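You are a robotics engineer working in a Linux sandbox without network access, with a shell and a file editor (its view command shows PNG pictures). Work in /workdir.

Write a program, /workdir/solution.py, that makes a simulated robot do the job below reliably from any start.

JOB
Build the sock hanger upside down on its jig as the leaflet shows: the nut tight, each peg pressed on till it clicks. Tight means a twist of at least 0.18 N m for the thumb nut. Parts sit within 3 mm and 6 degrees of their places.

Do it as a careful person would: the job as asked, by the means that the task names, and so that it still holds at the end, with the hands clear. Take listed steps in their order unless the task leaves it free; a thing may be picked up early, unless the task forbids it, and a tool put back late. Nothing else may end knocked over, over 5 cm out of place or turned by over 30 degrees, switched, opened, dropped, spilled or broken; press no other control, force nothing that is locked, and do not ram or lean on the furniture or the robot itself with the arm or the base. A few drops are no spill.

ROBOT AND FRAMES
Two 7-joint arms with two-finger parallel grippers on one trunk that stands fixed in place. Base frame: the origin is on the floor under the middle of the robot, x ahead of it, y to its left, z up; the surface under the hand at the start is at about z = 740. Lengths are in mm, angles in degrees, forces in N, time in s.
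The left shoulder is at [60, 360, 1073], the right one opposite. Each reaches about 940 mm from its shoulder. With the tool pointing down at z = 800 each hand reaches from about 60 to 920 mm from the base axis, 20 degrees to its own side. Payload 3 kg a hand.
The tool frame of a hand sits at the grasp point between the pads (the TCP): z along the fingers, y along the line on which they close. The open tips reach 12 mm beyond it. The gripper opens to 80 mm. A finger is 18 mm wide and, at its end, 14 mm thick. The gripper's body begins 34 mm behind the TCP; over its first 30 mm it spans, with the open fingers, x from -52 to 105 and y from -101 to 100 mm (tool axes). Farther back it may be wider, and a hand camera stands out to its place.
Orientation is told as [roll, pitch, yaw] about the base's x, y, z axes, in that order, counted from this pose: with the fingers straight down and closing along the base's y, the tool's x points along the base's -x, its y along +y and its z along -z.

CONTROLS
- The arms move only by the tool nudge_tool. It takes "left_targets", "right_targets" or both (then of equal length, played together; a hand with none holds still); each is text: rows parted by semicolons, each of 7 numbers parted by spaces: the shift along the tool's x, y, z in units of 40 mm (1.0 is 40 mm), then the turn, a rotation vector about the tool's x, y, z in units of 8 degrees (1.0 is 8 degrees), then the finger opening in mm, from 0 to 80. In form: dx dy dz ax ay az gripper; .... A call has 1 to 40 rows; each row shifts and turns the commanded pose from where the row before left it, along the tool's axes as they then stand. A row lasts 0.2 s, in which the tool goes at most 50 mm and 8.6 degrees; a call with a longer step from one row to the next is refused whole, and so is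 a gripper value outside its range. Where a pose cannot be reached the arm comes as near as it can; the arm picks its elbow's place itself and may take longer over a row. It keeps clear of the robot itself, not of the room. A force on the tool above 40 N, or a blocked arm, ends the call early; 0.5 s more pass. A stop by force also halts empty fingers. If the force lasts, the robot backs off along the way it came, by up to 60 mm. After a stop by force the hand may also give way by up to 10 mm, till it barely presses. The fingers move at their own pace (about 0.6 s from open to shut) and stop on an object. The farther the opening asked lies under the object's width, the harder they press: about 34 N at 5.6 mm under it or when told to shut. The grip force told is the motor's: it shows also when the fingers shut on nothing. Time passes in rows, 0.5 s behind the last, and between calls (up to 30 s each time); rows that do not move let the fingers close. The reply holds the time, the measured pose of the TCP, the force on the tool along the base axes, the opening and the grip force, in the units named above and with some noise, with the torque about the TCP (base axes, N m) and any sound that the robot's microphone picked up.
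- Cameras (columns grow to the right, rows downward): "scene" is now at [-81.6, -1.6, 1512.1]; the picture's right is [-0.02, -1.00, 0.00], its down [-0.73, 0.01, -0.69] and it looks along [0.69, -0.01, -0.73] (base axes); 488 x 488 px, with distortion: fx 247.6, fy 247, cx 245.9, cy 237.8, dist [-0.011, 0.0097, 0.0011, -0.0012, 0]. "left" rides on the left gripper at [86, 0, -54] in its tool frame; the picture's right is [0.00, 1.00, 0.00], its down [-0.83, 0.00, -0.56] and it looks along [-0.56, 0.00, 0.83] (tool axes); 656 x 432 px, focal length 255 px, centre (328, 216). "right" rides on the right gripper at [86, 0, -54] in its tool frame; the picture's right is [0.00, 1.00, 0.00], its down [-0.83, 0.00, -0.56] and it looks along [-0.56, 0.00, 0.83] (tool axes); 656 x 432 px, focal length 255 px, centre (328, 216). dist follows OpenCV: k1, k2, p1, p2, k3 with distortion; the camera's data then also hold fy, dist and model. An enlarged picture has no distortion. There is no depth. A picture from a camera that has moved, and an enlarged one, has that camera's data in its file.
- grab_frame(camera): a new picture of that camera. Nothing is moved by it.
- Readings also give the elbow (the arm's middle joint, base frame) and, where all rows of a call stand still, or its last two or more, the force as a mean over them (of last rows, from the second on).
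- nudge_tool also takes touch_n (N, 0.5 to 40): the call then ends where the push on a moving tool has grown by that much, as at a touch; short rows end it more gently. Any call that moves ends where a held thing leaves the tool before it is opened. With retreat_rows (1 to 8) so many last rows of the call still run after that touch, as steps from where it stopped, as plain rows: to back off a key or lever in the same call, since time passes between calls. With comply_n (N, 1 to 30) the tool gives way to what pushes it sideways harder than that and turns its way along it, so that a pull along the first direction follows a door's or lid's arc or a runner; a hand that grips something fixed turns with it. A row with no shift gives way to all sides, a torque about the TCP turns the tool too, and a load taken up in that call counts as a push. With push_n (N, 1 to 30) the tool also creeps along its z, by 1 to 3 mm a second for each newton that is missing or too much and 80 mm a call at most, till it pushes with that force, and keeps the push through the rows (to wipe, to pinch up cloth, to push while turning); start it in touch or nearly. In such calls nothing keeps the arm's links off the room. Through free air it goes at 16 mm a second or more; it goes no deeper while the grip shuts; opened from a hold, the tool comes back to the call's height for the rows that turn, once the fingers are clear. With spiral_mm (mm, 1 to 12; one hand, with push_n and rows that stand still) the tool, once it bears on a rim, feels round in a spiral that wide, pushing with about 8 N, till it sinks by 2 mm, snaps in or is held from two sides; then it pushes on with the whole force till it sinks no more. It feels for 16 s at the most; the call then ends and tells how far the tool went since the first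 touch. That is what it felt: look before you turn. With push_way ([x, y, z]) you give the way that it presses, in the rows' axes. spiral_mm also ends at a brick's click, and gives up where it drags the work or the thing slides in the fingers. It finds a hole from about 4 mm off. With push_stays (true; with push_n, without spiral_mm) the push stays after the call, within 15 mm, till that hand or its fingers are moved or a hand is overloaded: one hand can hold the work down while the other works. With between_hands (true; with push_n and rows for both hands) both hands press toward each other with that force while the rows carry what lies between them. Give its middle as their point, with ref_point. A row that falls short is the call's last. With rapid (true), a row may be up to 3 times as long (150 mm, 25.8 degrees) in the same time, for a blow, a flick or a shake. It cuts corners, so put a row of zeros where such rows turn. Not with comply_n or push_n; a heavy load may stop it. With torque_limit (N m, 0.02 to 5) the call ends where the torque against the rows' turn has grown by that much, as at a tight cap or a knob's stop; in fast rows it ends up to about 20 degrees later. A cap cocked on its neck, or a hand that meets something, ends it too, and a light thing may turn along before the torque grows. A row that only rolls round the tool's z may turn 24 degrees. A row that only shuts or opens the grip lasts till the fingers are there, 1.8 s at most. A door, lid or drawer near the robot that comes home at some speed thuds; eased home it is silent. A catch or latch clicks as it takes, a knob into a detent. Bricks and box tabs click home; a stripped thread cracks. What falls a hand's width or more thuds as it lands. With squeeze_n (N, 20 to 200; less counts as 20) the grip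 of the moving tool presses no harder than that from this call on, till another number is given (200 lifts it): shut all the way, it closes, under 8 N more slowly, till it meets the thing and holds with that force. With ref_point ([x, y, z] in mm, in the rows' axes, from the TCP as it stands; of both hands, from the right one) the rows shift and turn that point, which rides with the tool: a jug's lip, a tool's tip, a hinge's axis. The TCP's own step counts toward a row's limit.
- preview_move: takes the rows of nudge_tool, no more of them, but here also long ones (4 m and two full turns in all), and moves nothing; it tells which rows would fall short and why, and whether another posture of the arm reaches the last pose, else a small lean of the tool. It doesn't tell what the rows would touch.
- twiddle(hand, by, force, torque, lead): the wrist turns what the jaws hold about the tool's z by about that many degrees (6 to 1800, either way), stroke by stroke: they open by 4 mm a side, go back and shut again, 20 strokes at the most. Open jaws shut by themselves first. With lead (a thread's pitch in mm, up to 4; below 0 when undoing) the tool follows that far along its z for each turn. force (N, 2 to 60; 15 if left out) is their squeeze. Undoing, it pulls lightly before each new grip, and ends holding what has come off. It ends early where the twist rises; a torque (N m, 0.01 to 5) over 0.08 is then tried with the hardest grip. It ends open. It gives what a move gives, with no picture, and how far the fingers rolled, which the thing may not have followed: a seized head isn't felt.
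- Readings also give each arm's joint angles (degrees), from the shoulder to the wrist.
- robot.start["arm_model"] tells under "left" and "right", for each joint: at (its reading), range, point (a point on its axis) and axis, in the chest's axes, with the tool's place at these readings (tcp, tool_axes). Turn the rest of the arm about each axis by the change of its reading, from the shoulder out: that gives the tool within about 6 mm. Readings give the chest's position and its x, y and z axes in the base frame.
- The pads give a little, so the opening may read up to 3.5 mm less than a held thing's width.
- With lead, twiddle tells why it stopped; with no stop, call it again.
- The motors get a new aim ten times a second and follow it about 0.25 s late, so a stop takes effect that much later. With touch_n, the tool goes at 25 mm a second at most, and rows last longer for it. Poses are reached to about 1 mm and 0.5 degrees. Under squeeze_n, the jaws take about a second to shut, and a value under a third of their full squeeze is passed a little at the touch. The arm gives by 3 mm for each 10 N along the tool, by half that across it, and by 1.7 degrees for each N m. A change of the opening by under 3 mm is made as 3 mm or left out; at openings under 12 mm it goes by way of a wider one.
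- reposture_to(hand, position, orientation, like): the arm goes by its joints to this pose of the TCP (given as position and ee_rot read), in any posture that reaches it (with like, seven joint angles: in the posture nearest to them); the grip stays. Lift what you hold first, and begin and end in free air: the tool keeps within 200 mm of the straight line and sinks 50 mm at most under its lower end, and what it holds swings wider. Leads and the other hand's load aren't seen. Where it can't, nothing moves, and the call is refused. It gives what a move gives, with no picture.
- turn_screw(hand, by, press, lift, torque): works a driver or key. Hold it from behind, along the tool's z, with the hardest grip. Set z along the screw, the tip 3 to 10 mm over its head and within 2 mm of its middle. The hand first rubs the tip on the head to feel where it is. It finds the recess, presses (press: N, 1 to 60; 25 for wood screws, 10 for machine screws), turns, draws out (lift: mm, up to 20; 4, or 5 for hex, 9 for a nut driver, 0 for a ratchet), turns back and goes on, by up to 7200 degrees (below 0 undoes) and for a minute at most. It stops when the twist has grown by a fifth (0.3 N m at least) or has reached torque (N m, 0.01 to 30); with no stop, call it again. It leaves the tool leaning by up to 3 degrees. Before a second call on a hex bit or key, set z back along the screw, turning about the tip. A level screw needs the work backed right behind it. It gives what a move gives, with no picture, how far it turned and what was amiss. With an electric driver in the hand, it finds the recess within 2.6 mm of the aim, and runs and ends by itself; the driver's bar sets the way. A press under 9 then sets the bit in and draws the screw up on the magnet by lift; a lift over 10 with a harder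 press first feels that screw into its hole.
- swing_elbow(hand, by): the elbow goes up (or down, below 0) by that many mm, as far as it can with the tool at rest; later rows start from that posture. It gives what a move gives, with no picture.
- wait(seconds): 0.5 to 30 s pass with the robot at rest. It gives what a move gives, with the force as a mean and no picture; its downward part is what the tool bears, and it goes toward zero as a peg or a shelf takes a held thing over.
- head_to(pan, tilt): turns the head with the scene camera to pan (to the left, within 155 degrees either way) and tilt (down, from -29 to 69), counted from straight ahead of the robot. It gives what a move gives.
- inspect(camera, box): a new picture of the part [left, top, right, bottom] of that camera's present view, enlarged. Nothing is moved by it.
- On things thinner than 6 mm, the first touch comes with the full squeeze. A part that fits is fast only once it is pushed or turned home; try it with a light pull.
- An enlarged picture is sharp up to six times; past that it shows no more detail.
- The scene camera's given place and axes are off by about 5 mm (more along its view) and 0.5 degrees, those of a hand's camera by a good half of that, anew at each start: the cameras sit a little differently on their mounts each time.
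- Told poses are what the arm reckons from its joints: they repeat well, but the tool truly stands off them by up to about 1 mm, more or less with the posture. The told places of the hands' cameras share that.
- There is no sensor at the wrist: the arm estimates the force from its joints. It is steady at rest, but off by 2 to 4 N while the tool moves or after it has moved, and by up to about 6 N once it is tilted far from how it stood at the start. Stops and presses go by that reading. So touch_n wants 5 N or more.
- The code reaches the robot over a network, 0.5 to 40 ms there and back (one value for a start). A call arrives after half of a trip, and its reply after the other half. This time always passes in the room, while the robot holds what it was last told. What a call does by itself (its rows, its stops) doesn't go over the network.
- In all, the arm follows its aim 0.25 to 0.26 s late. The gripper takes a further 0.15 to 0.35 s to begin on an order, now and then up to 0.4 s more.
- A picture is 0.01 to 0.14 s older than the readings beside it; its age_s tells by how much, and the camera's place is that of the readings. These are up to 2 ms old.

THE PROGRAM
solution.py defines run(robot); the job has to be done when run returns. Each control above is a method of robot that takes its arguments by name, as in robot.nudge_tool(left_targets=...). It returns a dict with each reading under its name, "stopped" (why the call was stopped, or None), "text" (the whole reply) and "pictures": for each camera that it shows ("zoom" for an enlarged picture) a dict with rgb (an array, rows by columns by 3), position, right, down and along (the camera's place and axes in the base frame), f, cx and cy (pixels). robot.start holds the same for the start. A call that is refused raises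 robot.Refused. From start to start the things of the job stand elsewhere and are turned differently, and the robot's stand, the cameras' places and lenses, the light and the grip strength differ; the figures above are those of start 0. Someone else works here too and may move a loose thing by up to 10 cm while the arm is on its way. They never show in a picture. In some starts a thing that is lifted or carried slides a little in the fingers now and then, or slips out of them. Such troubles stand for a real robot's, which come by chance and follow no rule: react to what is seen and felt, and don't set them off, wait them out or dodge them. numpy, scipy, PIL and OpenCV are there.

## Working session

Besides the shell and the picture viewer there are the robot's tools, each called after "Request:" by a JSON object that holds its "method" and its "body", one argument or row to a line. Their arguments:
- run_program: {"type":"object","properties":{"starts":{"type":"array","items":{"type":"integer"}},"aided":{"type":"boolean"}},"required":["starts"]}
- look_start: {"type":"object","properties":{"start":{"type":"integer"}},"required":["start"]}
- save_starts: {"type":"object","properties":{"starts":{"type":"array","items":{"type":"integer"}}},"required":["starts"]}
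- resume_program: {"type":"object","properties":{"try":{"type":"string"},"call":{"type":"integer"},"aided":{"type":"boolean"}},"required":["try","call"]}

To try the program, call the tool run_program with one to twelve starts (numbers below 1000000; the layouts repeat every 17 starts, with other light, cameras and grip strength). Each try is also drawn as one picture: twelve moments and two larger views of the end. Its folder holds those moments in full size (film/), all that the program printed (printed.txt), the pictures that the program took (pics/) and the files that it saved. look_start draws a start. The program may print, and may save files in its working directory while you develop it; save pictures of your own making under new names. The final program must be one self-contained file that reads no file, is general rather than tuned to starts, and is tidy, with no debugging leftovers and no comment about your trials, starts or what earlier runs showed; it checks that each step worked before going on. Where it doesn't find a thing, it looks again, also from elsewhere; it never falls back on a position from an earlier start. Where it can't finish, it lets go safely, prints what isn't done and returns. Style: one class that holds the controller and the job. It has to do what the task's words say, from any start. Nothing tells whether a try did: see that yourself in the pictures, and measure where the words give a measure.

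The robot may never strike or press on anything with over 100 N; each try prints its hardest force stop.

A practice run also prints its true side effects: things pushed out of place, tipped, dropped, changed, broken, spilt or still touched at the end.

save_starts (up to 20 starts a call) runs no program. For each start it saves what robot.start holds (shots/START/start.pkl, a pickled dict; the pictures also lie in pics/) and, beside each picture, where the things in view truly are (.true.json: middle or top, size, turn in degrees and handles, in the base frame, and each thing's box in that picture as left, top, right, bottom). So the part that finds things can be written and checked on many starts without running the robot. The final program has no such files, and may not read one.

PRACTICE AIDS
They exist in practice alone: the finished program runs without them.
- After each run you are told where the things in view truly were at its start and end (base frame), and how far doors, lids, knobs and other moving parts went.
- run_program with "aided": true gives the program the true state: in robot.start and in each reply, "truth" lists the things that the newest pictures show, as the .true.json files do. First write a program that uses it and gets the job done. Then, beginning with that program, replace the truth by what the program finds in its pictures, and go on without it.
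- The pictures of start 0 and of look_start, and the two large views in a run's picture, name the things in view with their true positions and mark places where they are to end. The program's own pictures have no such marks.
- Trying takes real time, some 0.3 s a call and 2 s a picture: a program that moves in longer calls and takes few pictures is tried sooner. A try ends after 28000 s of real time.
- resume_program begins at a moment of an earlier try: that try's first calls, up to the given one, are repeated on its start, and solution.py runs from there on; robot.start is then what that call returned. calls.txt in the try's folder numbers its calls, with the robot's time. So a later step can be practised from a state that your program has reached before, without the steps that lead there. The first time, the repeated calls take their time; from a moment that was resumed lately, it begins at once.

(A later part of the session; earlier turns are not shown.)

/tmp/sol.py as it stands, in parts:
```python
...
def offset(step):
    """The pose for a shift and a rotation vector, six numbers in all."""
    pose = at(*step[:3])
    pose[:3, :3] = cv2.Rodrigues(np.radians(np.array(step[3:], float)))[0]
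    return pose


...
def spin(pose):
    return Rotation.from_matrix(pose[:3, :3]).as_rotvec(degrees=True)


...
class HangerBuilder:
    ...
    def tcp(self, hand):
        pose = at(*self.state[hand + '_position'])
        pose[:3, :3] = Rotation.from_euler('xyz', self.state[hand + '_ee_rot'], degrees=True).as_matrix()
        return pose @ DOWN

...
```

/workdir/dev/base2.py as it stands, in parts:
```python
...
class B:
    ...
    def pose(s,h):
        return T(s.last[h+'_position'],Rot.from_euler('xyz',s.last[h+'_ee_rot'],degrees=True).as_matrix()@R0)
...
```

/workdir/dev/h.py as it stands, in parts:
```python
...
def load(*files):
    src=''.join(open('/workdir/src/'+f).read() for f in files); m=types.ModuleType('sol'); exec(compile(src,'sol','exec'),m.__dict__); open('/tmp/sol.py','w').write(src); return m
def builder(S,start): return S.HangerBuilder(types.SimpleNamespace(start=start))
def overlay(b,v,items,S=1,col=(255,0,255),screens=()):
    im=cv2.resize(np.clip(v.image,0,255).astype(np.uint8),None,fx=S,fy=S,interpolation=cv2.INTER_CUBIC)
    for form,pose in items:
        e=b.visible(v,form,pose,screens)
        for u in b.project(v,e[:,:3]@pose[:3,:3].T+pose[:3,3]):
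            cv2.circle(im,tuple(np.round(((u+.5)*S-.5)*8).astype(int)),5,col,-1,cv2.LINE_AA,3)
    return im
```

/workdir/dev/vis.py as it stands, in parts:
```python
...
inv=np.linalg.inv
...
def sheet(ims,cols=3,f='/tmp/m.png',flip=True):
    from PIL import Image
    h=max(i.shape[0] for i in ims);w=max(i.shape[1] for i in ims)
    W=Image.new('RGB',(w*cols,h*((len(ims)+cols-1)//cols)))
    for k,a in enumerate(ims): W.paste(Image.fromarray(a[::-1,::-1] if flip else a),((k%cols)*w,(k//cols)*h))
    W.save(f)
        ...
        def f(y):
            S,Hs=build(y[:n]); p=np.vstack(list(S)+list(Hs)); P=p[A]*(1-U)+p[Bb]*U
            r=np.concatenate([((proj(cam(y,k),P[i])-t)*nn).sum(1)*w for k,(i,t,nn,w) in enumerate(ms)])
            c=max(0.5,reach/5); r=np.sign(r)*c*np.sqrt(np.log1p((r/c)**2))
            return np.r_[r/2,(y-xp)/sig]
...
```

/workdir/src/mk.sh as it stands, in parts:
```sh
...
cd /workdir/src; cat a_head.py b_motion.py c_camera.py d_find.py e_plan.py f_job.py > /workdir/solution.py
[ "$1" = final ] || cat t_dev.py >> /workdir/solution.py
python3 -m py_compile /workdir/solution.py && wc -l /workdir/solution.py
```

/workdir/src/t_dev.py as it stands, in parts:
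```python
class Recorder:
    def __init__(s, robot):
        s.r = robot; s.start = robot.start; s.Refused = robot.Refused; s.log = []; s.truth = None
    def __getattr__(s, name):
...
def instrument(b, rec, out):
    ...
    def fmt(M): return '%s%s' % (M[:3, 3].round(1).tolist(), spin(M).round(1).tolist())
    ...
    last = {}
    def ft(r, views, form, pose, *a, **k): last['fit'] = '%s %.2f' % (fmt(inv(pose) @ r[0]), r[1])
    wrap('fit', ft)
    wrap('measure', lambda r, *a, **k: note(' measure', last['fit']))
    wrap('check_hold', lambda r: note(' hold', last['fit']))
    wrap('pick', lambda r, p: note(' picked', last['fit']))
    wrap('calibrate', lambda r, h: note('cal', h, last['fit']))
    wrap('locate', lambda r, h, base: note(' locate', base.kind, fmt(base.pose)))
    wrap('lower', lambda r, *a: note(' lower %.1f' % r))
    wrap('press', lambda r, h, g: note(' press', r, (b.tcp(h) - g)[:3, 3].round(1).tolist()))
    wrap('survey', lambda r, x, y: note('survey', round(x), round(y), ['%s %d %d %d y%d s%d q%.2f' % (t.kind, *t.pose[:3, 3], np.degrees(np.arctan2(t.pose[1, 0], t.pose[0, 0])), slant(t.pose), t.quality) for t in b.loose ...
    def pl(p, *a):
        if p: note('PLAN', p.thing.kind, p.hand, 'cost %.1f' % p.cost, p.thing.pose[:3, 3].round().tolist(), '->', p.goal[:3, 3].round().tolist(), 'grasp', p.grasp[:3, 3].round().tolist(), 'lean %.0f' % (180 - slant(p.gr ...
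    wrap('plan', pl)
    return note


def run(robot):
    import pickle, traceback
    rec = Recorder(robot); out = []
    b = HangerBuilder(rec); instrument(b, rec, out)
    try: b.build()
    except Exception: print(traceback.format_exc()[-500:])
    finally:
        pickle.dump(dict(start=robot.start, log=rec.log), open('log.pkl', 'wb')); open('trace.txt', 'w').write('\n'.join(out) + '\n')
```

```bash
cd /workdir/runs/017_start0; grep -v '  move' trace.txt | cut -c1-330 | head -90; sed -n 1,70p trace.txt | grep move | cut -c1-170
```

```text
[6] cal left [0.0, -0.0, -0.1][0.0, -0.0, -0.0] 0.98
[8] cal right [-0.0, -0.1, -0.1][-0.0, 0.0, 0.0] 0.98
[28] survey 740 220 ['arm 698 127 739 y-76 s0 q0.88', 'arm 745 263 739 y-90 s0 q0.84', 'arm 802 126 739 y-82 s0 q0.78', 'arm 606 252 739 y-80 s0 q0.75', 'disc 880 286 740 y3 s0 q0.66', 'nut 894 129 740 y-6 s0 q0.44']
[28] PLAN arm left cost 7.8 [745.0, 264.0, 740.0] -> [844.0, -21.0, 816.0] grasp [-22.0, 0.0, 16.0] lean 20 open 27
[35]  picked [0.6, 0.2, -0.3][0.0, -0.1, -0.1] 0.92
[40]  hold [0.4, -0.1, -0.3][-0.1, 0.2, 0.2] 0.95
[41]  measure [0.3, 1.0, -0.4][0.1, 0.1, -0.1] 0.75
[41]  locate hub [775.0, -19.8, 815.4][-0.0, 0.1, -0.0]
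[44]  lower -0.4
[49]  measure [0.1, -0.2, 0.0][0.1, 0.0, 0.2] 0.68
[49]  locate hub [775.2, -20.0, 815.4][0.0, 0.1, 0.2]
[50]  measure [0.1, -0.8, -0.4][0.1, 0.2, -0.7] 0.91
[50] PLAN arm right cost 6.2 [607.0, 252.0, 740.0] -> [775.0, -89.0, 815.0] grasp [-22.0, 0.0, 17.0] lean 38 open 27
[60]  picked [1.0, 0.7, 0.1][-0.0, -0.0, -0.1] 0.93
[64]  hold [0.1, -0.2, 0.4][0.0, -0.3, -0.4] 0.93
[65]  measure [-0.2, -0.4, 0.3][-0.0, -0.1, -0.3] 0.79
[65]  locate hub [775.0, -20.4, 815.7][-0.0, 0.0, -0.1]
[68]  lower 0.3
[73]  measure [-0.3, -0.2, 0.0][-0.0, -0.0, -0.4] 0.74
[73]  locate hub [774.7, -20.6, 815.8][-0.1, -0.0, -0.5]
[74]  measure [-0.0, 0.7, -0.1][0.0, -0.2, 0.4] 0.93
[74] PLAN arm left cost 4.6 [699.0, 128.0, 740.0] -> [775.0, 48.0, 816.0] grasp [-22.0, 0.0, 14.0] lean 0 open 27
[84]  picked [-0.1, 0.1, -0.3][0.0, 0.0, 0.0] 0.94
[86] !! move the arm slipped out of the fingers
[96] survey 701 139 ['disc 880 286 740 y3 s0 q0.66', 'nut 894 129 740 y-6 s0 q0.44', 'arm 802 126 739 y-82 s0 q0.88', 'arm 701 125 739 y-71 s0 q0.82']
[96] PLAN arm left cost 4.1 [702.0, 126.0, 740.0] -> [775.0, 48.0, 816.0] grasp [-22.0, 0.0, 14.0] lean 0 open 27
[103]  picked [-0.2, -0.2, -0.4][-0.0, 0.1, -0.1] 0.88
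[107]  hold [0.7, -0.0, -2.1][-0.5, 2.2, -0.3] 0.90
[108]  measure [-0.6, 0.2, -0.8][0.0, 0.1, 0.0] 0.79
[108]  locate hub [774.2, -20.3, 815.0][-0.0, 0.1, -0.5]
[113]  lower 1.7
[118]  measure [-0.3, -0.8, 0.0][0.0, 0.0, 0.4] 0.74
[118]  locate hub [773.9, -21.1, 815.0][0.0, 0.1, -0.1]
[119]  measure [0.6, -0.4, -0.1][-0.1, -0.1, -0.6] 0.93
[119] PLAN arm left cost 6.5 [802.0, 126.0, 740.0] -> [705.0, -21.0, 815.0] grasp [-22.0, 0.0, 15.0] lean 10 open 27
[127]  picked [0.9, -0.1, -0.2][0.0, -0.1, -0.1] 0.92
[131]  hold [-0.2, -0.2, -0.4][0.0, 0.3, -0.2] 0.93
[132]  measure [-0.1, 0.6, 0.3][-0.1, 0.0, 0.4] 0.79
[132]  locate hub [773.8, -20.5, 815.3][-0.0, 0.1, 0.3]
[135]  lower -0.3
[140]  measure [0.3, 0.4, 0.1][-0.0, 0.0, -1.3] 0.55
[140]  locate hub [774.0, -20.1, 815.4][-0.1, 0.1, -0.9]
[141]  measure [-0.2, 1.4, -0.6][-0.8, 0.3, 1.5] 0.94
[141] PLAN disc left cost 4.8 [880.0, 286.0, 740.0] -> [774.0, -20.0, 825.0] grasp [0.0, 0.0, 18.0] lean 20 open 31
[149]  picked [0.8, -0.6, 0.7][0.1, 0.2, -0.4] 0.68
[153]  hold [1.7, -0.5, 0.9][0.2, 2.1, 0.1] 0.28
[154]  measure [0.8, -0.1, -0.6][0.1, 0.0, -0.8] 0.74
[154]  locate hub [774.8, -20.2, 814.8][0.0, 0.1, -1.8]
[159]  lower 1.7
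[164]  measure [-0.1, 0.5, 0.2][0.0, -0.0, 1.2] 0.45
[164]  locate hub [774.6, -19.7, 815.0][0.1, 0.1, -0.6]
[165]  measure [0.2, -0.1, 3.0][0.2, 0.0, 0.3] 0.79
[170] survey 771 21 ['nut 894 129 740 y7 s0 q0.52']
[176] survey 740 220 ['nut 894 129 740 y7 s0 q0.45']
[181] survey 640 60 ['nut 894 129 740 y7 s0 q0.45']
[185] survey 860 120 ['nut 894 129 740 y6 s0 q0.54']
[189] survey 640 400 ['nut 894 129 740 y6 s0 q0.54']
[192] survey 860 400 ['nut 894 129 740 y6 s0 q0.54']
[197] survey 700 580 ['nut 894 129 740 y6 s0 q0.54']
[206] survey 740 -220 ['nut 894 129 740 y6 s0 q0.54', 'board 757 -326 739 y63 s0 q0.84', 'red 737 -315 750 y-116 s0 q0.87', 'yellow 790 -309 750 y-115 s0 q0.81', 'yellow 723 -342 750 y-117 s0 q0.78', 'yellow 749 -389 750 y-115 s0 q0.78', 'yellow 764 -262 750 y-115 s0 q0.70', 'blue 803 -282 750 y-118 s0 q0.85', 'blue 776 -335 750
[213] survey 640 -60 ['nut 894 129 740 y6 s0 q0.54', 'board 757 -326 739 y63 s0 q0.84', 'red 737 -315 750 y-116 s0 q0.87', 'yellow 790 -309 750 y-115 s0 q0.81', 'yellow 723 -342 750 y-117 s0 q0.78', 'yellow 749 -389 750 y-115 s0 q0.78', 'yellow 764 -262 750 y-115 s0 q0.70', 'blue 803 -282 750 y-118 s0 q0.85', 'blue 776 -335 750 
[218] survey 860 -120 ['nut 894 129 740 y6 s0 q0.54', 'board 757 -326 739 y63 s0 q0.84', 'red 737 -315 750 y-116 s0 q0.87', 'yellow 790 -309 750 y-115 s0 q0.81', 'yellow 723 -342 750 y-117 s0 q0.78', 'yellow 749 -389 750 y-115 s0 q0.78', 'yellow 764 -262 750 y-115 s0 q0.70', 'blue 803 -282 750 y-118 s0 q0.85', 'blue 776 -335 750
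[225] survey 640 -400 ['nut 894 129 740 y6 s0 q0.54', 'yellow 764 -262 750 y-115 s0 q0.70', 'blue 803 -282 750 y-118 s0 q0.85', 'board 756 -325 739 y63 s0 q0.78', 'red 737 -315 750 y62 s0 q0.82', 'yellow 723 -342 750 y63 s0 q0.82', 'yellow 749 -389 750 y64 s0 q0.80', 'yellow 790 -308 750 y64 s0 q0.78', 'blue 710 -369 750 y61 s0 
[230] survey 860 -400 ['nut 894 129 740 y6 s0 q0.54', 'yellow 764 -262 750 y-115 s0 q0.70', 'blue 750 -288 750 y62 s0 q0.71', 'board 756 -325 739 y62 s0 q0.65', 'red 737 -315 750 y-117 s0 q0.82', 'yellow 749 -389 750 y-115 s0 q0.79', 'yellow 790 -308 750 y-117 s0 q0.74', 'yellow 723 -342 750 y-116 s0 q0.66', 'blue 776 -335 750 y
[235] survey 700 -580 ['nut 894 129 740 y6 s0 q0.54', 'yellow 764 -262 750 y-115 s0 q0.70', 'blue 750 -288 750 y62 s0 q0.71', 'board 756 -325 739 y62 s0 q0.65', 'red 737 -315 750 y-117 s0 q0.82', 'yellow 749 -389 750 y-115 s0 q0.79', 'yellow 790 -308 750 y-117 s0 q0.74', 'yellow 723 -342 750 y-116 s0 q0.66', 'blue 776 -335 750 y
[240] survey 656 -564 ['nut 894 129 740 y6 s0 q0.54', 'yellow 764 -262 750 y-115 s0 q0.70', 'blue 750 -288 750 y62 s0 q0.71', 'board 756 -325 739 y62 s0 q0.65', 'red 737 -315 750 y-117 s0 q0.82', 'yellow 749 -389 750 y-115 s0 q0.79', 'yellow 790 -308 750 y-117 s0 q0.74', 'yellow 723 -342 750 y-116 s0 q0.66', 'blue 776 -335 750 y
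[247] survey 740 220 ['yellow 764 -262 750 y-115 s0 q0.70', 'blue 750 -288 750 y62 s0 q0.71', 'board 756 -325 739 y62 s0 q0.65', 'red 737 -315 750 y-117 s0 q0.82', 'yellow 749 -389 750 y-115 s0 q0.79', 'yellow 790 -308 750 y-117 s0 q0.74', 'yellow 723 -342 750 y-116 s0 q0.66', 'blue 776 -335 750 y-117 s0 q0.81', 'blue 710 -369 7
[252] survey 640 60 ['yellow 764 -262 750 y-115 s0 q0.70', 'blue 750 -288 750 y62 s0 q0.71', 'board 756 -325 739 y62 s0 q0.65', 'red 737 -315 750 y-117 s0 q0.82', 'yellow 749 -389 750 y-115 s0 q0.79', 'yellow 790 -308 750 y-117 s0 q0.74', 'yellow 723 -342 750 y-116 s0 q0.66', 'blue 776 -335 750 y-117 s0 q0.81', 'blue 710 -369 75
[256] survey 860 120 ['yellow 764 -262 750 y-115 s0 q0.70', 'blue 750 -288 750 y62 s0 q0.71', 'board 756 -325 739 y62 s0 q0.65', 'red 737 -315 750 y-117 s0 q0.82', 'yellow 749 -389 750 y-115 s0 q0.79', 'yellow 790 -308 750 y-117 s0 q0.74', 'yellow 723 -342 750 y-116 s0 q0.66', 'blue 776 -335 750 y-117 s0 q0.81', 'blue 710 -369 7
[260] survey 640 400 ['yellow 764 -262 750 y-115 s0 q0.70', 'blue 750 -288 750 y62 s0 q0.71', 'board 756 -325 739 y62 s0 q0.65', 'red 737 -315 750 y-117 s0 q0.82', 'yellow 749 -389 750 y-115 s0 q0.79', 'yellow 790 -308 750 y-117 s0 q0.74', 'yellow 723 -342 750 y-116 s0 q0.66', 'blue 776 -335 750 y-117 s0 q0.81', 'blue 710 -369 7
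[264] survey 860 400 ['yellow 764 -262 750 y-115 s0 q0.70', 'blue 750 -288 750 y62 s0 q0.71', 'board 756 -325 739 y62 s0 q0.65', 'red 737 -315 750 y-117 s0 q0.82', 'yellow 749 -389 750 y-115 s0 q0.79', 'yellow 790 -308 750 y-117 s0 q0.74', 'yellow 723 -342 750 y-116 s0 q0.66', 'blue 776 -335 750 y-117 s0 q0.81', 'blue 710 -369 7
[269] survey 700 580 ['yellow 764 -262 750 y-115 s0 q0.70', 'blue 750 -288 750 y62 s0 q0.71', 'board 756 -325 739 y62 s0 q0.65', 'red 737 -315 750 y-117 s0 q0.82', 'yellow 749 -389 750 y-115 s0 q0.79', 'yellow 790 -308 750 y-117 s0 q0.74', 'yellow 723 -342 750 y-116 s0 q0.66', 'blue 776 -335 750 y-117 s0 q0.81', 'blue 710 -369 7
[277] survey 740 -220 ['nut 895 130 740 y3 s0 q0.56', 'board 757 -325 739 y63 s0 q0.84', 'red 737 -315 750 y-116 s0 q0.87', 'yellow 724 -342 750 y-117 s0 q0.80', 'yellow 790 -308 750 y-116 s0 q0.80', 'yellow 749 -389 750 y-116 s0 q0.79', 'yellow 764 -261 750 y-114 s0 q0.74', 'blue 804 -281 750 y-118 s0 q0.85', 'blue 751 -288 750
[284] survey 640 -60 ['nut 895 130 740 y3 s0 q0.56', 'board 757 -325 739 y63 s0 q0.84', 'red 737 -315 750 y-116 s0 q0.87', 'yellow 724 -342 750 y-117 s0 q0.80', 'yellow 790 -308 750 y-116 s0 q0.80', 'yellow 749 -389 750 y-116 s0 q0.79', 'yellow 764 -261 750 y-114 s0 q0.74', 'blue 804 -281 750 y-118 s0 q0.85', 'blue 751 -288 750 
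[289] survey 860 -120 ['nut 895 130 740 y3 s0 q0.56', 'board 757 -325 739 y63 s0 q0.84', 'red 737 -315 750 y-116 s0 q0.87', 'yellow 724 -342 750 y-117 s0 q0.80', 'yellow 790 -308 750 y-116 s0 q0.80', 'yellow 749 -389 750 y-116 s0 q0.79', 'yellow 764 -261 750 y-114 s0 q0.74', 'blue 804 -281 750 y-118 s0 q0.85', 'blue 751 -288 750
[295] survey 640 -400 ['nut 895 130 740 y3 s0 q0.56', 'yellow 764 -261 750 y-114 s0 q0.74', 'blue 804 -281 750 y-118 s0 q0.85', 'board 756 -325 739 y63 s0 q0.81', 'red 737 -315 750 y62 s0 q0.82', 'yellow 723 -342 750 y63 s0 q0.83', 'yellow 749 -388 750 y64 s0 q0.78', 'yellow 790 -308 750 y63 s0 q0.77', 'blue 710 -368 750 y61 s0 
[300] survey 860 -400 ['nut 895 130 740 y3 s0 q0.56', 'yellow 764 -261 750 y-114 s0 q0.74', 'blue 750 -288 750 y62 s0 q0.71', 'board 756 -325 739 y62 s0 q0.65', 'red 737 -316 750 y-117 s0 q0.82', 'yellow 790 -309 750 y-118 s0 q0.79', 'yellow 749 -389 750 y-115 s0 q0.77', 'yellow 723 -343 750 y-116 s0 q0.67', 'blue 776 -336 750 y
[305] survey 700 -580 ['nut 895 130 740 y3 s0 q0.56', 'yellow 764 -261 750 y-114 s0 q0.74', 'blue 750 -288 750 y62 s0 q0.71', 'board 756 -325 739 y62 s0 q0.65', 'red 737 -316 750 y-117 s0 q0.82', 'yellow 790 -309 750 y-118 s0 q0.79', 'yellow 749 -389 750 y-115 s0 q0.77', 'yellow 723 -343 750 y-116 s0 q0.67', 'blue 776 -336 750 y
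[311] survey 656 -565 ['nut 895 130 740 y3 s0 q0.56', 'yellow 764 -261 750 y-114 s0 q0.74', 'blue 750 -288 750 y62 s0 q0.71', 'board 756 -325 739 y62 s0 q0.65', 'red 737 -316 750 y-117 s0 q0.82', 'yellow 790 -309 750 y-118 s0 q0.79', 'yellow 749 -389 750 y-115 s0 q0.77', 'yellow 723 -343 750 y-116 s0 q0.67', 'blue 776 -336 750 y
[319] survey 740 220 ['yellow 764 -261 750 y-114 s0 q0.74', 'blue 750 -288 750 y62 s0 q0.71', 'board 756 -325 739 y62 s0 q0.65', 'red 737 -316 750 y-117 s0 q0.82', 'yellow 790 -309 750 y-118 s0 q0.79', 'yellow 749 -389 750 y-115 s0 q0.77', 'yellow 723 -343 750 y-116 s0 q0.67', 'blue 776 -336 750 y-117 s0 q0.81', 'blue 710 -369 7
[324] survey 640 60 ['yellow 764 -261 750 y-114 s0 q0.74', 'blue 750 -288 750 y62 s0 q0.71', 'board 756 -325 739 y62 s0 q0.65', 'red 737 -316 750 y-117 s0 q0.82', 'yellow 790 -309 750 y-118 s0 q0.79', 'yellow 749 -389 750 y-115 s0 q0.77', 'yellow 723 -343 750 y-116 s0 q0.67', 'blue 776 -336 750 y-117 s0 q0.81', 'blue 710 -369 75
[328] survey 860 120 ['yellow 764 -261 750 y-114 s0 q0.74', 'blue 750 -288 750 y62 s0 q0.71', 'board 756 -325 739 y62 s0 q0.65', 'red 737 -316 750 y-117 s0 q0.82', 'yellow 790 -309 750 y-118 s0 q0.79', 'yellow 749 -389 750 y-115 s0 q0.77', 'yellow 723 -343 750 y-116 s0 q0.67', 'blue 776 -336 750 y-117 s0 q0.81', 'blue 710 -369 7
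[332] survey 640 400 ['yellow 764 -261 750 y-114 s0 q0.74', 'blue 750 -288 750 y62 s0 q0.71', 'board 756 -325 739 y62 s0 q0.65', 'red 737 -316 750 y-117 s0 q0.82', 'yellow 790 -309 750 y-118 s0 q0.79', 'yellow 749 -389 750 y-115 s0 q0.77', 'yellow 723 -343 750 y-116 s0 q0.67', 'blue 776 -336 750 y-117 s0 q0.81', 'blue 710 -369 7
[336] survey 860 400 ['yellow 764 -261 750 y-114 s0 q0.74', 'blue 750 -288 750 y62 s0 q0.71', 'board 756 -325 739 y62 s0 q0.65', 'red 737 -316 750 y-117 s0 q0.82', 'yellow 790 -309 750 y-118 s0 q0.79', 'yellow 749 -389 750 y-115 s0 q0.77', 'yellow 723 -343 750 y-116 s0 q0.67', 'blue 776 -336 750 y-117 s0 q0.81', 'blue 710 -369 7
[341] survey 700 580 ['yellow 764 -261 750 y-114 s0 q0.74', 'blue 750 -288 750 y62 s0 q0.71', 'board 756 -325 739 y62 s0 q0.65', 'red 737 -316 750 y-117 s0 q0.82', 'yellow 790 -309 750 y-118 s0 q0.79', 'yellow 749 -389 750 y-115 s0 q0.77', 'yellow 723 -343 750 y-116 s0 q0.67', 'blue 776 -336 750 y-117 s0 q0.81', 'blue 710 -369 7
[350] survey 740 -220 ['nut 895 129 740 y6 s0 q0.55', 'board 757 -325 739 y63 s0 q0.84', 'red 737 -315 750 y-116 s0 q0.86', 'yellow 790 -308 750 y-115 s0 q0.81', 'yellow 724 -342 750 y-117 s0 q0.79', 'yellow 749 -389 750 y-116 s0 q0.77', 'yellow 765 -261 750 y-115 s0 q0.75', 'blue 804 -282 750 y-118 s0 q0.86', 'blue 777 -335 750
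[357] survey 640 -60 ['nut 895 129 740 y6 s0 q0.55', 'board 757 -325 739 y63 s0 q0.84', 'red 737 -315 750 y-116 s0 q0.86', 'yellow 790 -308 750 y-115 s0 q0.81', 'yellow 724 -342 750 y-117 s0 q0.79', 'yellow 749 -389 750 y-116 s0 q0.77', 'yellow 765 -261 750 y-115 s0 q0.75', 'blue 804 -282 750 y-118 s0 q0.86', 'blue 777 -335 750 
[362] survey 860 -120 ['nut 895 129 740 y6 s0 q0.55', 'board 757 -325 739 y63 s0 q0.84', 'red 737 -315 750 y-116 s0 q0.86', 'yellow 790 -308 750 y-115 s0 q0.81', 'yellow 724 -342 750 y-117 s0 q0.79', 'yellow 749 -389 750 y-116 s0 q0.77', 'yellow 765 -261 750 y-115 s0 q0.75', 'blue 804 -282 750 y-118 s0 q0.86', 'blue 777 -335 750
[369] survey 640 -400 ['nut 895 129 740 y6 s0 q0.55', 'yellow 765 -261 750 y-115 s0 q0.75', 'blue 804 -282 750 y-118 s0 q0.86', 'board 757 -325 739 y63 s0 q0.81', 'red 737 -315 750 y62 s0 q0.81', 'yellow 723 -342 750 y63 s0 q0.82', 'yellow 749 -388 750 y64 s0 q0.77', 'yellow 790 -308 750 y63 s0 q0.77', 'blue 710 -368 750 y61 s0 
[374] survey 860 -400 ['nut 895 129 740 y6 s0 q0.55', 'yellow 765 -261 750 y-115 s0 q0.75', 'blue 751 -288 750 y62 s0 q0.72', 'board 757 -325 739 y62 s0 q0.65', 'red 737 -315 750 y-117 s0 q0.79', 'yellow 790 -309 750 y-118 s0 q0.79', 'yellow 749 -389 750 y-115 s0 q0.78', 'yellow 724 -342 750 y-116 s0 q0.65', 'blue 776 -335 750 y
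[1]   move l 3.2 [429.8, 430.3, 1050.5] [-0.2, 0.3, 0.5]   F [0.5, -1.9, 1.6] w 80.0  q [4, -30, -14, 151, -8, 59, -4]
[2]   move l 4.4 [430.0, 429.9, 1049.4] [0.0, -0.1, -0.6]   F [0.3, -1.5, 0.9] w 80.0  q [4, -30, -14, 151, -8, 58, -4]
[3]   move r 6.6 [429.5, -430.1, 1049.6] [-0.5, -0.1, -0.4]   F [1.2, -0.5, 2.0] w 80.0  q [-4, -29, -6, 151, -4, 58, -8]
[4]   move r 7.7 [430.1, -429.8, 1050.1] [0.1, 0.2, 0.1]   F [-0.7, -1.0, 1.4] w 80.0  q [-4, -29, -6, 151, -4, 58, -8]
[9]   move r 14.3 [678.8, -31.6, 954.3] [0.3, 0.4, -0.7]   F [-1.1, -1.5, 2.1] w 80.0  q [22, 25, 6, 114, -8, 11, -174]
[10]   move r 15.4 [678.7, -31.7, 955.6] [0.2, 0.3, 0.6]   F [0.3, -1.5, 2.5] w 80.0  q [22, 25, 6, 114, -8, 11, -174]
[14]   move r 26.1 [428.5, -429.1, 1048.9] [-1.5, 0.9, -1.1]   F [-0.5, 0.0, 1.3] w 80.0  q [-7, -30, -4, 151, -2, 58, -9]
[15]   move r 27.2 [429.7, -430.2, 1049.8] [-0.3, -0.2, -0.2]   F [0.3, 0.1, 1.9] w 80.0  q [-7, -29, -4, 151, -2, 59, -9]
[16]   move l 33.2 [692.7, 228.7, 955.1] [-1.3, -0.8, 0.1]   F [0.3, 0.0, 3.4] w 80.0  q [22, 18, -8, 126, 13, 7, -190]
[17]   move l 34.4 [694.1, 229.7, 955.1] [0.1, 0.2, 0.1]   F [0.4, -1.3, 2.8] w 80.0  q [21, 18, -8, 126, 13, 7, -190]
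[29]   move l 47.7 [745.0, 285.8, 895.9] [-0.1, 0.0, -0.6]   F [0.2, -0.4, 2.7] w 27.4  q [37, 46, -45, 91, 57, 67, 62]
[30]   move l 49.5 [745.4, 286.1, 801.1] [0.3, 0.3, -0.1]   F [-0.6, -1.5, 3.8] w 27.4  q [33, 55, -40, 89, 64, 61, 57]
[32]   move l 50.8 [745.3, 285.3, 772.1] [0.1, 0.1, 0.3]   F [-1.6, -0.9, 3.0] w 27.4  q [33, 58, -39, 88, 66, 60, 55]
[33]   move l 52.3 [745.1, 285.0, 755.4] [-0.1, -0.2, -0.4] 7  F [-0.4, -1.9, 3.3] w 27.4  q [32, 60, -38, 87, 66, 59, 55]
[34]   move l 53.4 [745.0, 284.6, 755.5]    F [-0.1, -1.4, 2.3] w 15.0  q [32, 60, -38, 87, 67, 59, 55]
[35]   move l 54.8 [744.7, 284.7, 771.0] [-0.3, 0.1, -0.5]   F [-1.0, -2.9, 0.0] w 15.0  q [33, 58, -38, 88, 66, 59, 56]
[36]   move l 56.1 [745.1, 284.8, 900.7] [0.4, 0.1, 1.4]   F [0.2, -1.6, 0.5] w 15.0  q [37, 46, -46, 91, 57, 67, 62]
[38]   move l 69.8 [772.2, 13.9, 899.4] [-0.0, -0.2, 0.1]   F [1.1, 1.8, 2.9] w 15.0  q [38, 48, -14, 80, 0, 35, -150]
[39]   move l 70.9 [772.4, 14.3, 885.2] [0.2, 0.2, -0.5]   F [0.9, -0.8, 2.3] w 15.0  q [37, 49, -13, 80, 0, 35, -151]
[42]   move l 72.9 [822.0, -19.6, 854.4] [-0.3, 0.1, -0.1]   F [0.7, -2.4, 2.7] w 15.0  q [34, 68, -11, 49, 0, 46, -149]
[43]   move l 74.2 [822.5, -19.9, 843.4] [0.2, -0.2, -0.1]   F [0.1, -2.0, 2.8] w 15.0  q [33, 69, -11, 48, 0, 46, -149]
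[44]   move l 76.2 [822.0, -20.2, 831.1] [-0.3, -0.5, 1.1] 6  F [-0.4, 0.6, 7.6] w 15.0  q [33, 71, -11, 47, 0, 45, -150]
[45]   move l 77.1 [821.9, -20.2, 830.1]    F [0.3, -0.2, 5.1] w 25.1  q [33, 71, -11, 47, 0, 45, -150]
[46]   move l 78.0 [821.3, -19.7, 839.9] [-0.6, 0.5, -0.2]   F [0.4, -0.1, 3.6] w 25.1  q [33, 69, -10, 49, 0, 45, -150]
[47]   move l 79.2 [821.7, -19.5, 883.3] [0.4, 0.2, -0.8]   F [1.5, -3.3, 0.4] w 25.1  q [33, 64, -10, 50, -1, 48, -150]
[48]   move l 80.7 [772.6, 13.8, 886.8] [0.4, -0.3, 1.1]   F [-0.1, -0.2, 1.8] w 25.1  q [37, 49, -13, 80, 0, 35, -150]
[51]   move l 82.0 [772.6, 13.8, 896.0] [0.0, 0.0, -0.3]   F [1.1, -1.1, 1.0] w 25.1  q [37, 48, -13, 80, 0, 36, -150]
[52]   move l 89.4 [428.7, 428.7, 1049.2] [-1.3, -1.3, -0.8]   F [0.6, -1.7, 1.2] w 80.0  q [24, -34, -32, 150, -20, 61, 6]
[53]   move l 90.5 [429.9, 429.6, 1050.5] [-0.1, -0.4, 0.5]   F [-0.5, -1.5, 2.4] w 80.0  q [24, -35, -33, 150, -20, 61, 6]
[54]   move r 96.9 [601.0, 273.7, 894.1] [-2.1, -0.4, -1.8]   F [0.5, -0.9, 1.5] w 27.4  q [34, 58, 19, 66, 25, 39, 104]
[55]   move r 98.7 [602.5, 274.8, 801.3] [-0.6, 0.7, -0.5]   F [-0.2, -0.8, 0.2] w 27.4  q [35, 69, 19, 59, 25, 36, 100]
[57]   move r 99.9 [603.6, 273.0, 773.5] [-0.4, -0.3, 0.7]   F [1.1, -0.2, 2.9] w 27.4  q [35, 73, 19, 56, 25, 35, 99]
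[58]   move r 101.5 [604.3, 273.2, 756.2] [0.3, -0.1, -0.6] 7  F [0.1, 0.2, 2.6] w 27.4  q [36, 76, 19, 53, 25, 36, 99]
[59]   move r 102.6 [604.3, 273.2, 756.2]    F [0.0, 0.1, 2.7] w 15.0  q [36, 76, 19, 53, 25, 36, 99]
[60]   move r 103.9 [604.1, 273.4, 773.1] [-0.2, 0.2, 0.9]   F [-0.8, 0.5, 1.0] w 15.0  q [35, 73, 19, 56, 25, 36, 100]
[61]   move r 105.3 [604.0, 273.2, 897.6] [-0.1, -0.2, -1.7]   F [-0.6, -0.9, 1.3] w 15.0  q [34, 58, 18, 65, 26, 40, 104]
[62]   move r 108.7 [775.6, -92.3, 898.8] [0.1, -0.2, -0.5]   F [-0.2, -0.9, 2.8] w 15.0  q [1, 49, 18, 79, 32, 50, 82]
[63]   move r 110.0 [775.9, -91.8, 863.3] [0.4, 0.3, 0.6]   F [1.1, -0.4, 2.5] w 15.0  q [2, 52, 18, 78, 32, 47, 81]
[66]   move r 111.4 [775.0, -67.4, 854.9] [0.0, 0.1, 0.1]   F [1.0, -0.6, 3.5] w 15.0  q [3, 54, 18, 76, 32, 46, 81]
[67]   move r 112.8 [774.8, -68.0, 843.1] [-0.2, -0.5, -0.7]   F [0.9, -0.5, 3.9] w 15.0  q [4, 55, 18, 76, 32, 46, 81]
[68]   move r 114.7 [774.7, -67.4, 832.1] [-0.3, 0.1, 1.8] 6  F [0.1, -0.6, 6.4] w 15.0  q [4, 56, 18, 75, 32, 46, 81]
[69]   move r 115.8 [774.8, -67.4, 830.1]    F [0.8, -0.4, 1.9] w 25.1  q [4, 56, 18, 75, 32, 45, 81]
[70]   move r 116.8 [774.7, -67.5, 839.9] [-0.1, -0.1, -0.2]   F [-0.1, 2.2, 0.6] w 25.1  q [4, 55, 18, 76, 32, 46, 81]
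[71]   move r 117.7 [774.3, -67.1, 861.2] [-0.4, 0.4, 0.4]   F [1.6, -1.2, 0.8] w 25.1  q [4, 53, 18, 76, 32, 47, 82]
[72]   move r 119.1 [775.5, -92.2, 863.0] [0.0, -0.1, 0.3]   F [1.2, 0.2, 0.6] w 25.1  q [2, 52, 17, 78, 32, 48, 80]
[75]   move r 120.6 [775.9, -92.3, 896.4] [0.4, -0.1, 0.0]   F [-1.2, 0.3, 1.0] w 25.1  q [2, 49, 17, 79, 32, 50, 82]
[76]   move r 124.6 [431.8, -432.4, 1048.3] [1.8, -2.4, -1.7]   F [0.5, -0.2, 1.4] w 80.0  q [-25, -29, 13, 150, 8, 58, -18]
[77]   move r 125.7 [430.0, -430.2, 1050.4] [0.0, -0.2, 0.4]   F [-0.7, -0.3, 1.9] w 80.0  q [-25, -30, 14, 150, 8, 59, -17]
```

```bash
cd /workdir/dev; cat > rp.py <<'E'
"""rp.py RUN_START n1 n2 ...: overlays of the last fit made on the picture of these calls (from fits.pkl)"""
from h import *
from PIL import Image
NS=types.SimpleNamespace
def sol(): return load('a_head.py','b_motion.py','c_camera.py','d_find.py','e_plan.py','f_job.py')
class Run:
    def __init__(s,name,S=None):
        s.dir=glob.glob('/workdir/runs/'+name)[0]; d=pickle.load(open(s.dir+'/log.pkl','rb')); s.start=d['start']; s.log=d['log']; s.fits=d.get('fits',{}); s.S=S or sol()
        s.b=builder(s.S,s.start); s.b.mount=d.get('mount',s.b.mount); s.d=d
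    def view(s,n):
        name,kw,r=s.log[n-1]; hand=kw['camera']; key='zoom' if name=='inspect' else hand
        pic=dict(r['pictures'][key]); pic['rgb']=np.array(Image.open('%s/pics/%03d_%s.png'%(s.dir,n,key)).convert('RGB'))
        s.b.state=next(l[2] for l in s.log[:n][::-1] if isinstance(l[2],dict) and hand+'_position' in l[2])
        return s.b.view(hand,pic)
if __name__=='__main__':
    R=Run(sys.argv[1]); ims=[]
    for n in map(int,sys.argv[2:]):
        v=R.view(n); fs=R.fits.get(n,[]); items=[]
        if fs:
            kind,p0,p1,share=max(fs,key=lambda f:f[3]); print(n,kind,len(fs),'%.2f'%share)
            if kind in R.b.shapes: items=[(R.b.shapes[kind],p1)]
        ims.append(overlay(R.b,v,items,screens=v.fingers))
    sheet(ims,cols=2)
E
cd ../src; python3 - <<'E'
s=open('t_dev.py').read()
s=s.replace("""    def ft(r, views, form, pose, *a, **k): last['fit'] = '%s %.2f' % (fmt(inv(pose) @ r[0]), r[1])
""","""    def ft(r, views, form, pose, *a, **k):
        last['fit'] = '%s %.2f' % (fmt(inv(pose) @ r[0]), r[1])
        kind = next((n for n, f in b.shapes.items() if f is form), 'group')
        rec.fits.setdefault(len(rec.log), []).append((kind, pose, r[0], r[1]))
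""").replace("s.truth = None","s.fits = {}").replace("log=rec.log)","log=rec.log, fits=rec.fits, mount=b.mount)")
s=s.replace("for t in b.loose]))","for t in b.loose if norm(t.pose[:2, 3] - (x, y)) < 170]))")
open('t_dev.py','w').write(s)
E
cd ../dev; python3 rp.py 017_start0 144 153 164 165; grep -A16 '^\[149\]  picked' ../runs/017_start0/trace.txt | cut -c1-130
```

```text
[149]  picked [0.8, -0.6, 0.7][0.1, 0.2, -0.4] 0.68
[150]   move l 225.4 [882.1, 286.1, 900.8] [0.4, 0.5, -0.9]   F [1.7, -0.3, 2.8] w 17.7  q [4, 53, 2, 68, 2, 39, -190]
[151]   move l 227.5 [772.5, 22.5, 902.7] [0.9, 0.2, 1.1]   F [0.6, -1.8, 2.3] w 17.7  q [20, 45, 6, 83, -3, 32, -185]
[152]   move l 228.7 [771.7, 21.3, 900.7] [0.1, -1.0, -0.8]   F [0.7, -1.6, 3.6] w 17.7  q [21, 45, 6, 83, -3, 32, -185]
[153]  hold [1.7, -0.5, 0.9][0.2, 2.1, 0.1] 0.28
[154]  measure [0.8, -0.1, -0.6][0.1, 0.0, -0.8] 0.74
[154]  locate hub [774.8, -20.2, 814.8][0.0, 0.1, -1.8]
[155]   move l 230.6 [776.0, -20.0, 892.4] [0.5, 0.1, -0.6]   F [0.2, -2.4, 5.4] w 17.7  q [23, 50, 6, 75, -4, 34, -182]
[156]   move l 232.0 [775.0, -20.1, 882.7] [-0.5, 0.0, 0.7]   F [-0.2, -0.9, 4.0] w 17.7  q [23, 51, 6, 76, -4, 33, -182]
[157]   move l 236.7 [775.1, -20.5, 845.4] [-0.4, -0.4, 3.4] 6  F [-1.1, -0.6, 8.9] w 17.7  q [24, 55, 6, 74, -6, 30, -181]
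[158]   move l 237.7 [775.2, -20.5, 845.3] [-0.3, -0.4, 3.3] 9  F [-3.4, -0.8, 13.1] w 17.5  q [24, 55, 6, 74, -6, 30, -181]
[159]   move l 238.6 [775.6, -20.1, 845.2] [0.1, 0.0, 3.2] 12  F [-4.3, -1.9, 16.0] w 17.7  q [23, 55, 6, 75, -6, 30, -181]
[159]  lower 1.7
[160]   move l 239.9 [775.6, -19.6, 845.1]    F [-0.7, -1.7, 2.3] w 27.6  q [23, 55, 6, 75, -6, 30, -181]
[161]   move l 241.1 [775.4, -19.4, 845.9] [-0.2, 0.2, -9.2]   F [0.6, -0.7, 1.4] w 27.6  q [23, 55, 7, 75, -6, 30, -182]
[162]   move l 242.2 [775.0, -18.4, 893.6] [-0.4, 1.0, -0.4]   F [0.2, -1.0, 1.7] w 27.6  q [22, 50, 8, 76, -6, 34, -181]
[163]   move l 243.8 [771.3, 21.3, 901.4] [-0.3, -1.0, -0.1]   F [-0.3, -1.1, 0.9] w 27.6  q [19, 45, 8, 84, -6, 32, -183]Traceback (most recent call last):
  File "/workdir/dev/rp.py", line 18, in <module>
    v=R.view(n); fs=R.fits.get(n,[]); items=[]
  File "/workdir/dev/rp.py", line 11, in view
    name,kw,r=s.log[n-1]; hand=kw['camera']; key='zoom' if name=='inspect' else hand
                               ~~^^^^^^^^^^
KeyError: 'camera'
```

View /tmp/m.png

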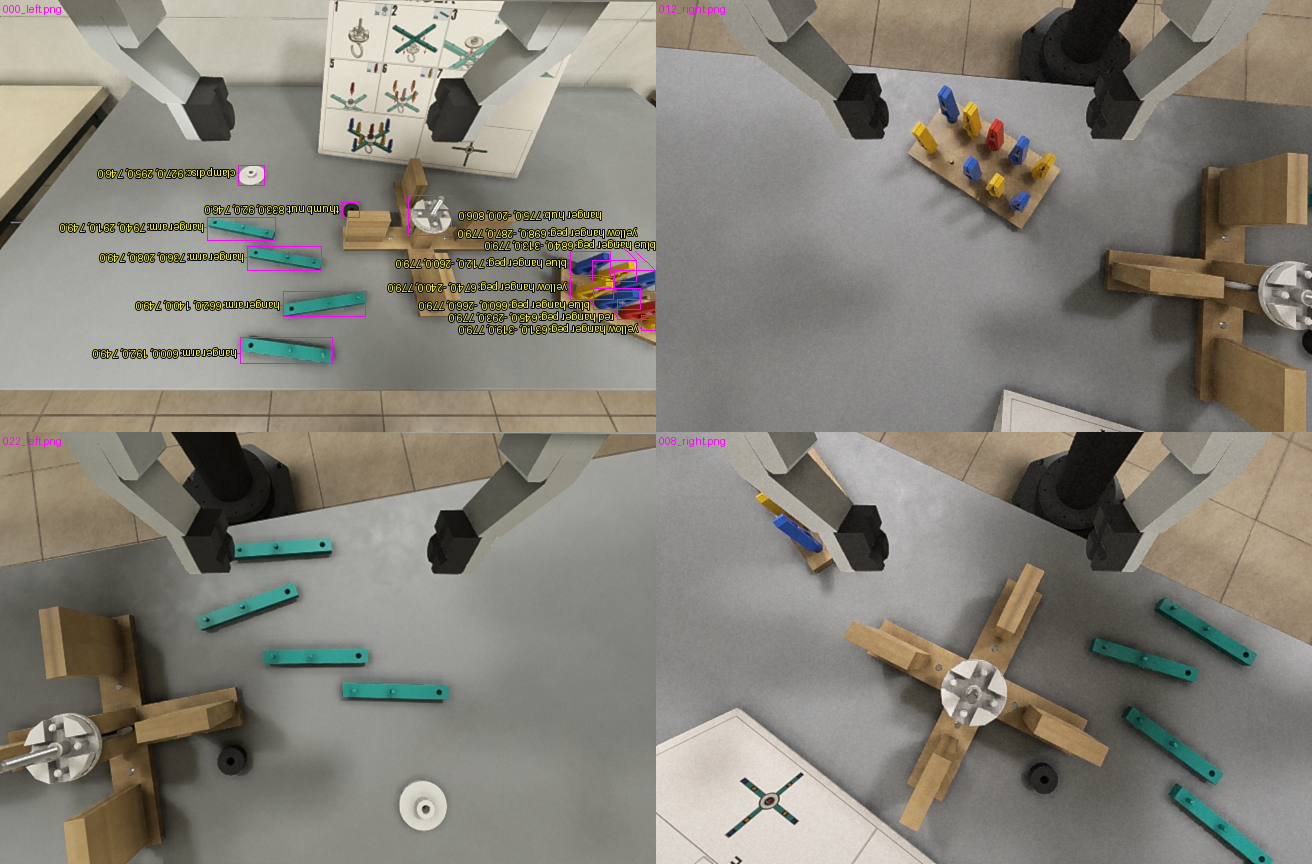

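```bash
cd /workdir/dev; cat > /tmp/q.py <<'E'
import sys; sys.path.insert(0,'/workdir/dev')
from rp import *
R=Run('017_start0'); S=R.S; b=R.b
aim={h:b.tcp(h) for h in S.HANDS}; E=[]
for n,(name,kw,r) in enumerate(R.log[:170],1):
    if name!='nudge_tool' or not isinstance(r,dict): continue
    h='left' if 'left_targets' in kw else 'right'
    for row in kw[h+'_targets'].split(';'):
        v=np.array(row.split(),float); aim[h]=aim[h]@S.offset(np.r_[v[:3]*40,v[3:6]*8])
    b.state=r; e=(b.tcp(h)-aim[h])[:3,3]
    if 29<=n<=48 or 152<=n<=163 or 84<n<90: print(n,h[0],e.round(1),S.spin(np.linalg.inv(aim[h])@b.tcp(h)).round(1),r['stopped'])
    if r['stopped']: aim[h]=b.tcp(h)
    E.append(e)
E=np.array(E); E=E[abs(E).max(1)<3]; print(E.std(0),(E[1:]-E[:-1]).std(0))
print(R.log[158][2]['text'][:1500])
E
python3 /tmp/q.py;  python3 rp.py 017_start0 145 153 164 165 2>&1 | tail -1;  grep -n inspect ../runs/017_start0/calls.txt | sed -n 30,45p | cut -c1-60
```

```text
29 l [-0.   0.1 -0.3] [-0.1 -0.1 -0.1] None
30 l [ 0.1  0.7 -0.4] [ 0.   0.2 -0.2] None
32 l [ 0.1  0.6 -0.1] [-0.1 -0.1  0.2] None
33 l [-0.   0.4 -0.5] [-0.1 -0.3  0.1] None
34 l [-0.1  0.  -0.4] [-0.1  0.1  0.1] None
35 l [-0.4  0.1 -0.9] [-0.1 -0.   0.1] None
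36 l [0.1 0.2 0.5] [-0.1 -0.   0.1] None
37 l [-0.4  0.2 -0. ] [-0.2 -0.2 -0.2] None
38 l [-0.3 -0.1  0.3] [ 0.   0.3 -0.2] None
39 l [-0.1  0.1 -0.2] [-0.   0.1 -0.1] None
42 l [-0.3  0.2 -0.2] [ 0.3  0.1 -0.1] None
43 l [-0.   0.  -0.3] [ 0.3  0.1 -0.2] None
44 l [-0.3 -0.5  0.8] [0.  0.1 0.1] None
45 l [-0.4 -0.5 -0.2] [0.  0.  0.1] None
46 l [-1.   0.  -0.4] [0.  0.1 0.1] None
47 l [-0.7  0.2 -1.2] [0.  0.  0.1] None
48 l [-0.3 -0.1 -0.2] [0.1 0.2 0.2] None
85 l [-0.5  0.8 -0. ] [ 0.1  0.  -0.2] None
86 l [-74.   88.1   1. ] [ -0.5   0.6 153. ] stopped in row 3 (left hand): the held thing left the tool; the commanded pose is now the measured one
87 l [ 0.3  0.1 -0.1] [-0.  0.  0.] None
88 l [ 0.2  1.1 -0.4] [ 0.  0. -0.] None
89 l [ 0.1  0.7 -0.4] [ 0.  -0.1 -0.2] None
152 l [-0.9  0.4  0.5] [-0.  -0.3  0.2] None
155 l [-0.6  0.5 -0.2] [-0.2 -0.4  0. ] None
156 l [-1.2  0.6  0.5] [-0.4 -0.4 -0.1] None
157 l [-2.   0.1  3.9] [-0.1 -0.6 -0.1] None
158 l [-2.4 -0.3  7.3] [ 0.2 -0.6 -0.1] None
159 l [-2.3 -0.2 10.5] [ 0.2 -0.2 -0.1] None
160 l [-2.3  0.3 10.4] [ 0.3 -0.2 -0.1] None
161 l [-2.5  0.4  1.2] [-0.1 -0.6  0.2] None
162 l [-2.5  1.2  0.9] [-0.1 -0.6  0.2] None
163 l [-2.5  0.2  1. ] [-0.1 -0.3  0.1] None
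[0.92744434 0.49684836 0.65181139] [0.49603529 0.42891713 0.65479909]
t: 238.6
left_position: [775.6, -20.1, 845.2]
left_ee_rot: [0.4, 21.0, 149.0]
left_force: [-4.3, -1.9, 16.0]
left_wrist_torque: [0.3, 0.06, -0.01]
left_grip_width: 17.7
left_grip_force: 34.6
left_joint angles: [23.3, 55.1, 6.0, 74.6, -5.5, 29.7, -180.9]
left_elbow: [338.0, 231.0, 1187.1]
right_position: [429.6, -429.9, 1050.3]
right_ee_rot: [0.1, 0.2, -0.2]
right_force: [-1.0, 0.5, 2.1]
right_wrist_torque: [-0.13, -0.14, -0.12]
right_grip_width: 80.0
right_grip_force: 0.1
right_joint angles: [-24.7, -29.7, 13.4, 150.6, 7.8, 58.9, -16.9]
right_elbow: [-11.0, -306.0, 1387.0]
left joints allow a turn about the tool's z of: [40.0, -330.0]
chest position: [-0.6, 0.1, 1073.0]
chest axes: [[1.0, 0.0, 0.0004], [0.0, 1.0, 0.0], [-0.0004, 0.0, 1.0]]
head pan, tilt: [-1.1, 46.7]
FileNotFoundError: [Errno 2] No such file or directory: '/workdir/runs/017_start0/pics/145_zoom.png'
94:94 147.9 s inspect
95:95 148.2 s inspect
96:96 148.3 s inspect
99:99 154.7 s inspect
107:107 168.6 s inspect
108:108 168.8 s inspect
118:118 180.8 s inspect
119:119 180.9 s inspect
123:123 186.0 s inspect
131:131 198.5 s inspect
132:132 198.6 s inspect
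140:140 208.4 s inspect
141:141 208.5 s inspect
145:145 218.5 s inspect
153:153 228.7 s inspect
154:154 229.2 s inspect
```

```bash
cd /workdir/runs/017_start0; ls pics | grep png | tr '\n' ' ' | cut -c1-1500; ls; du -sh .
```

```text
000_left.png 000_right.png 000_scene.png 006_zoom.png 007_zoom.png 008_zoom.png 009_zoom.png 013_right.png 014_zoom.png 022_left.png 023_zoom.png 024_zoom.png 025_zoom.png 026_zoom.png 027_zoom.png 028_zoom.png 029_zoom.png 030_zoom.png 032_zoom.png 033_zoom.png 037_zoom.png 049_zoom.png 050_zoom.png 059_zoom.png 060_zoom.png 069_zoom.png 079_zoom.png 080_zoom.png 089_zoom.png 090_zoom.png 098_zoom.png 109_left.png 110_zoom.png 111_zoom.png 113_zoom.png 114_zoom.png 115_zoom.png 116_zoom.png 120_zoom.png 129_zoom.png 130_zoom.png 141_zoom.png 142_zoom.png 147_zoom.png 156_zoom.png 157_zoom.png 166_zoom.png 167_zoom.png 171_zoom.png 180_zoom.png 181_zoom.png 192_zoom.png 193_zoom.png 197_left.png 198_zoom.png 199_zoom.png 202_left.png 203_zoom.png 204_zoom.png 205_zoom.png 208_left.png 209_zoom.png 210_zoom.png 213_left.png 214_zoom.png 218_left.png 219_zoom.png 222_left.png 225_left.png 226_zoom.png 227_zoom.png 233_right.png 234_zoom.png 235_zoom.png 236_zoom.png 237_zoom.png 241_right.png 242_zoom.png 243_zoom.png 244_zoom.png 245_zoom.png 248_right.png 249_zoom.png 250_zoom.png 253_right.png 254_zoom.png 255_zoom.png 256_zoom.png 257_zoom.png 261_right.png 262_zoom.png 263_zoom.png 266_right.png 267_zoom.png 268_zoom.png 271_right.png 272_zoom.png 273_zoom.png 279_left.png 280_zoom.png 281_zoom.png 284_left.png 285_zoom.png 286_zoom.png 289_left.png 290_zoom.png 294_left.png 295_zoom.png 298_left.png 299_zoom.png 302_left.png 303_zoom.png 304_zoom.png 310_right.png 311_zoo
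calls.txt
film
film.png
log.pkl
pics
printed.txt
solution.py
trace.txt
128M	.
```

```bash
cd /workdir/dev; df -h /workdir | tail -1; python3 - <<'E'
s=open('rp.py').read()
s=s.replace("s.d=d\n","s.d=d\n        fs=sorted((f for f in glob.glob(s.dir+'/pics/*.png') if '/000_' not in f),key=lambda f:int(f.split('/')[-1].split('_')[0])); ns=[n for n,l in enumerate(s.log,1) if isinstance(l[2],dict) and l[2]['pictures']]; s.files=dict(zip(ns,fs))\n")
s=s.replace("'%s/pics/%03d_%s.png'%(s.dir,n,key)","s.files[n]")
open('rp.py','w').write(s)
E
python3 rp.py 017_start0 145 153 164 165
```

```text
/dev/vda        252G  1.9G   80G   3% /
```

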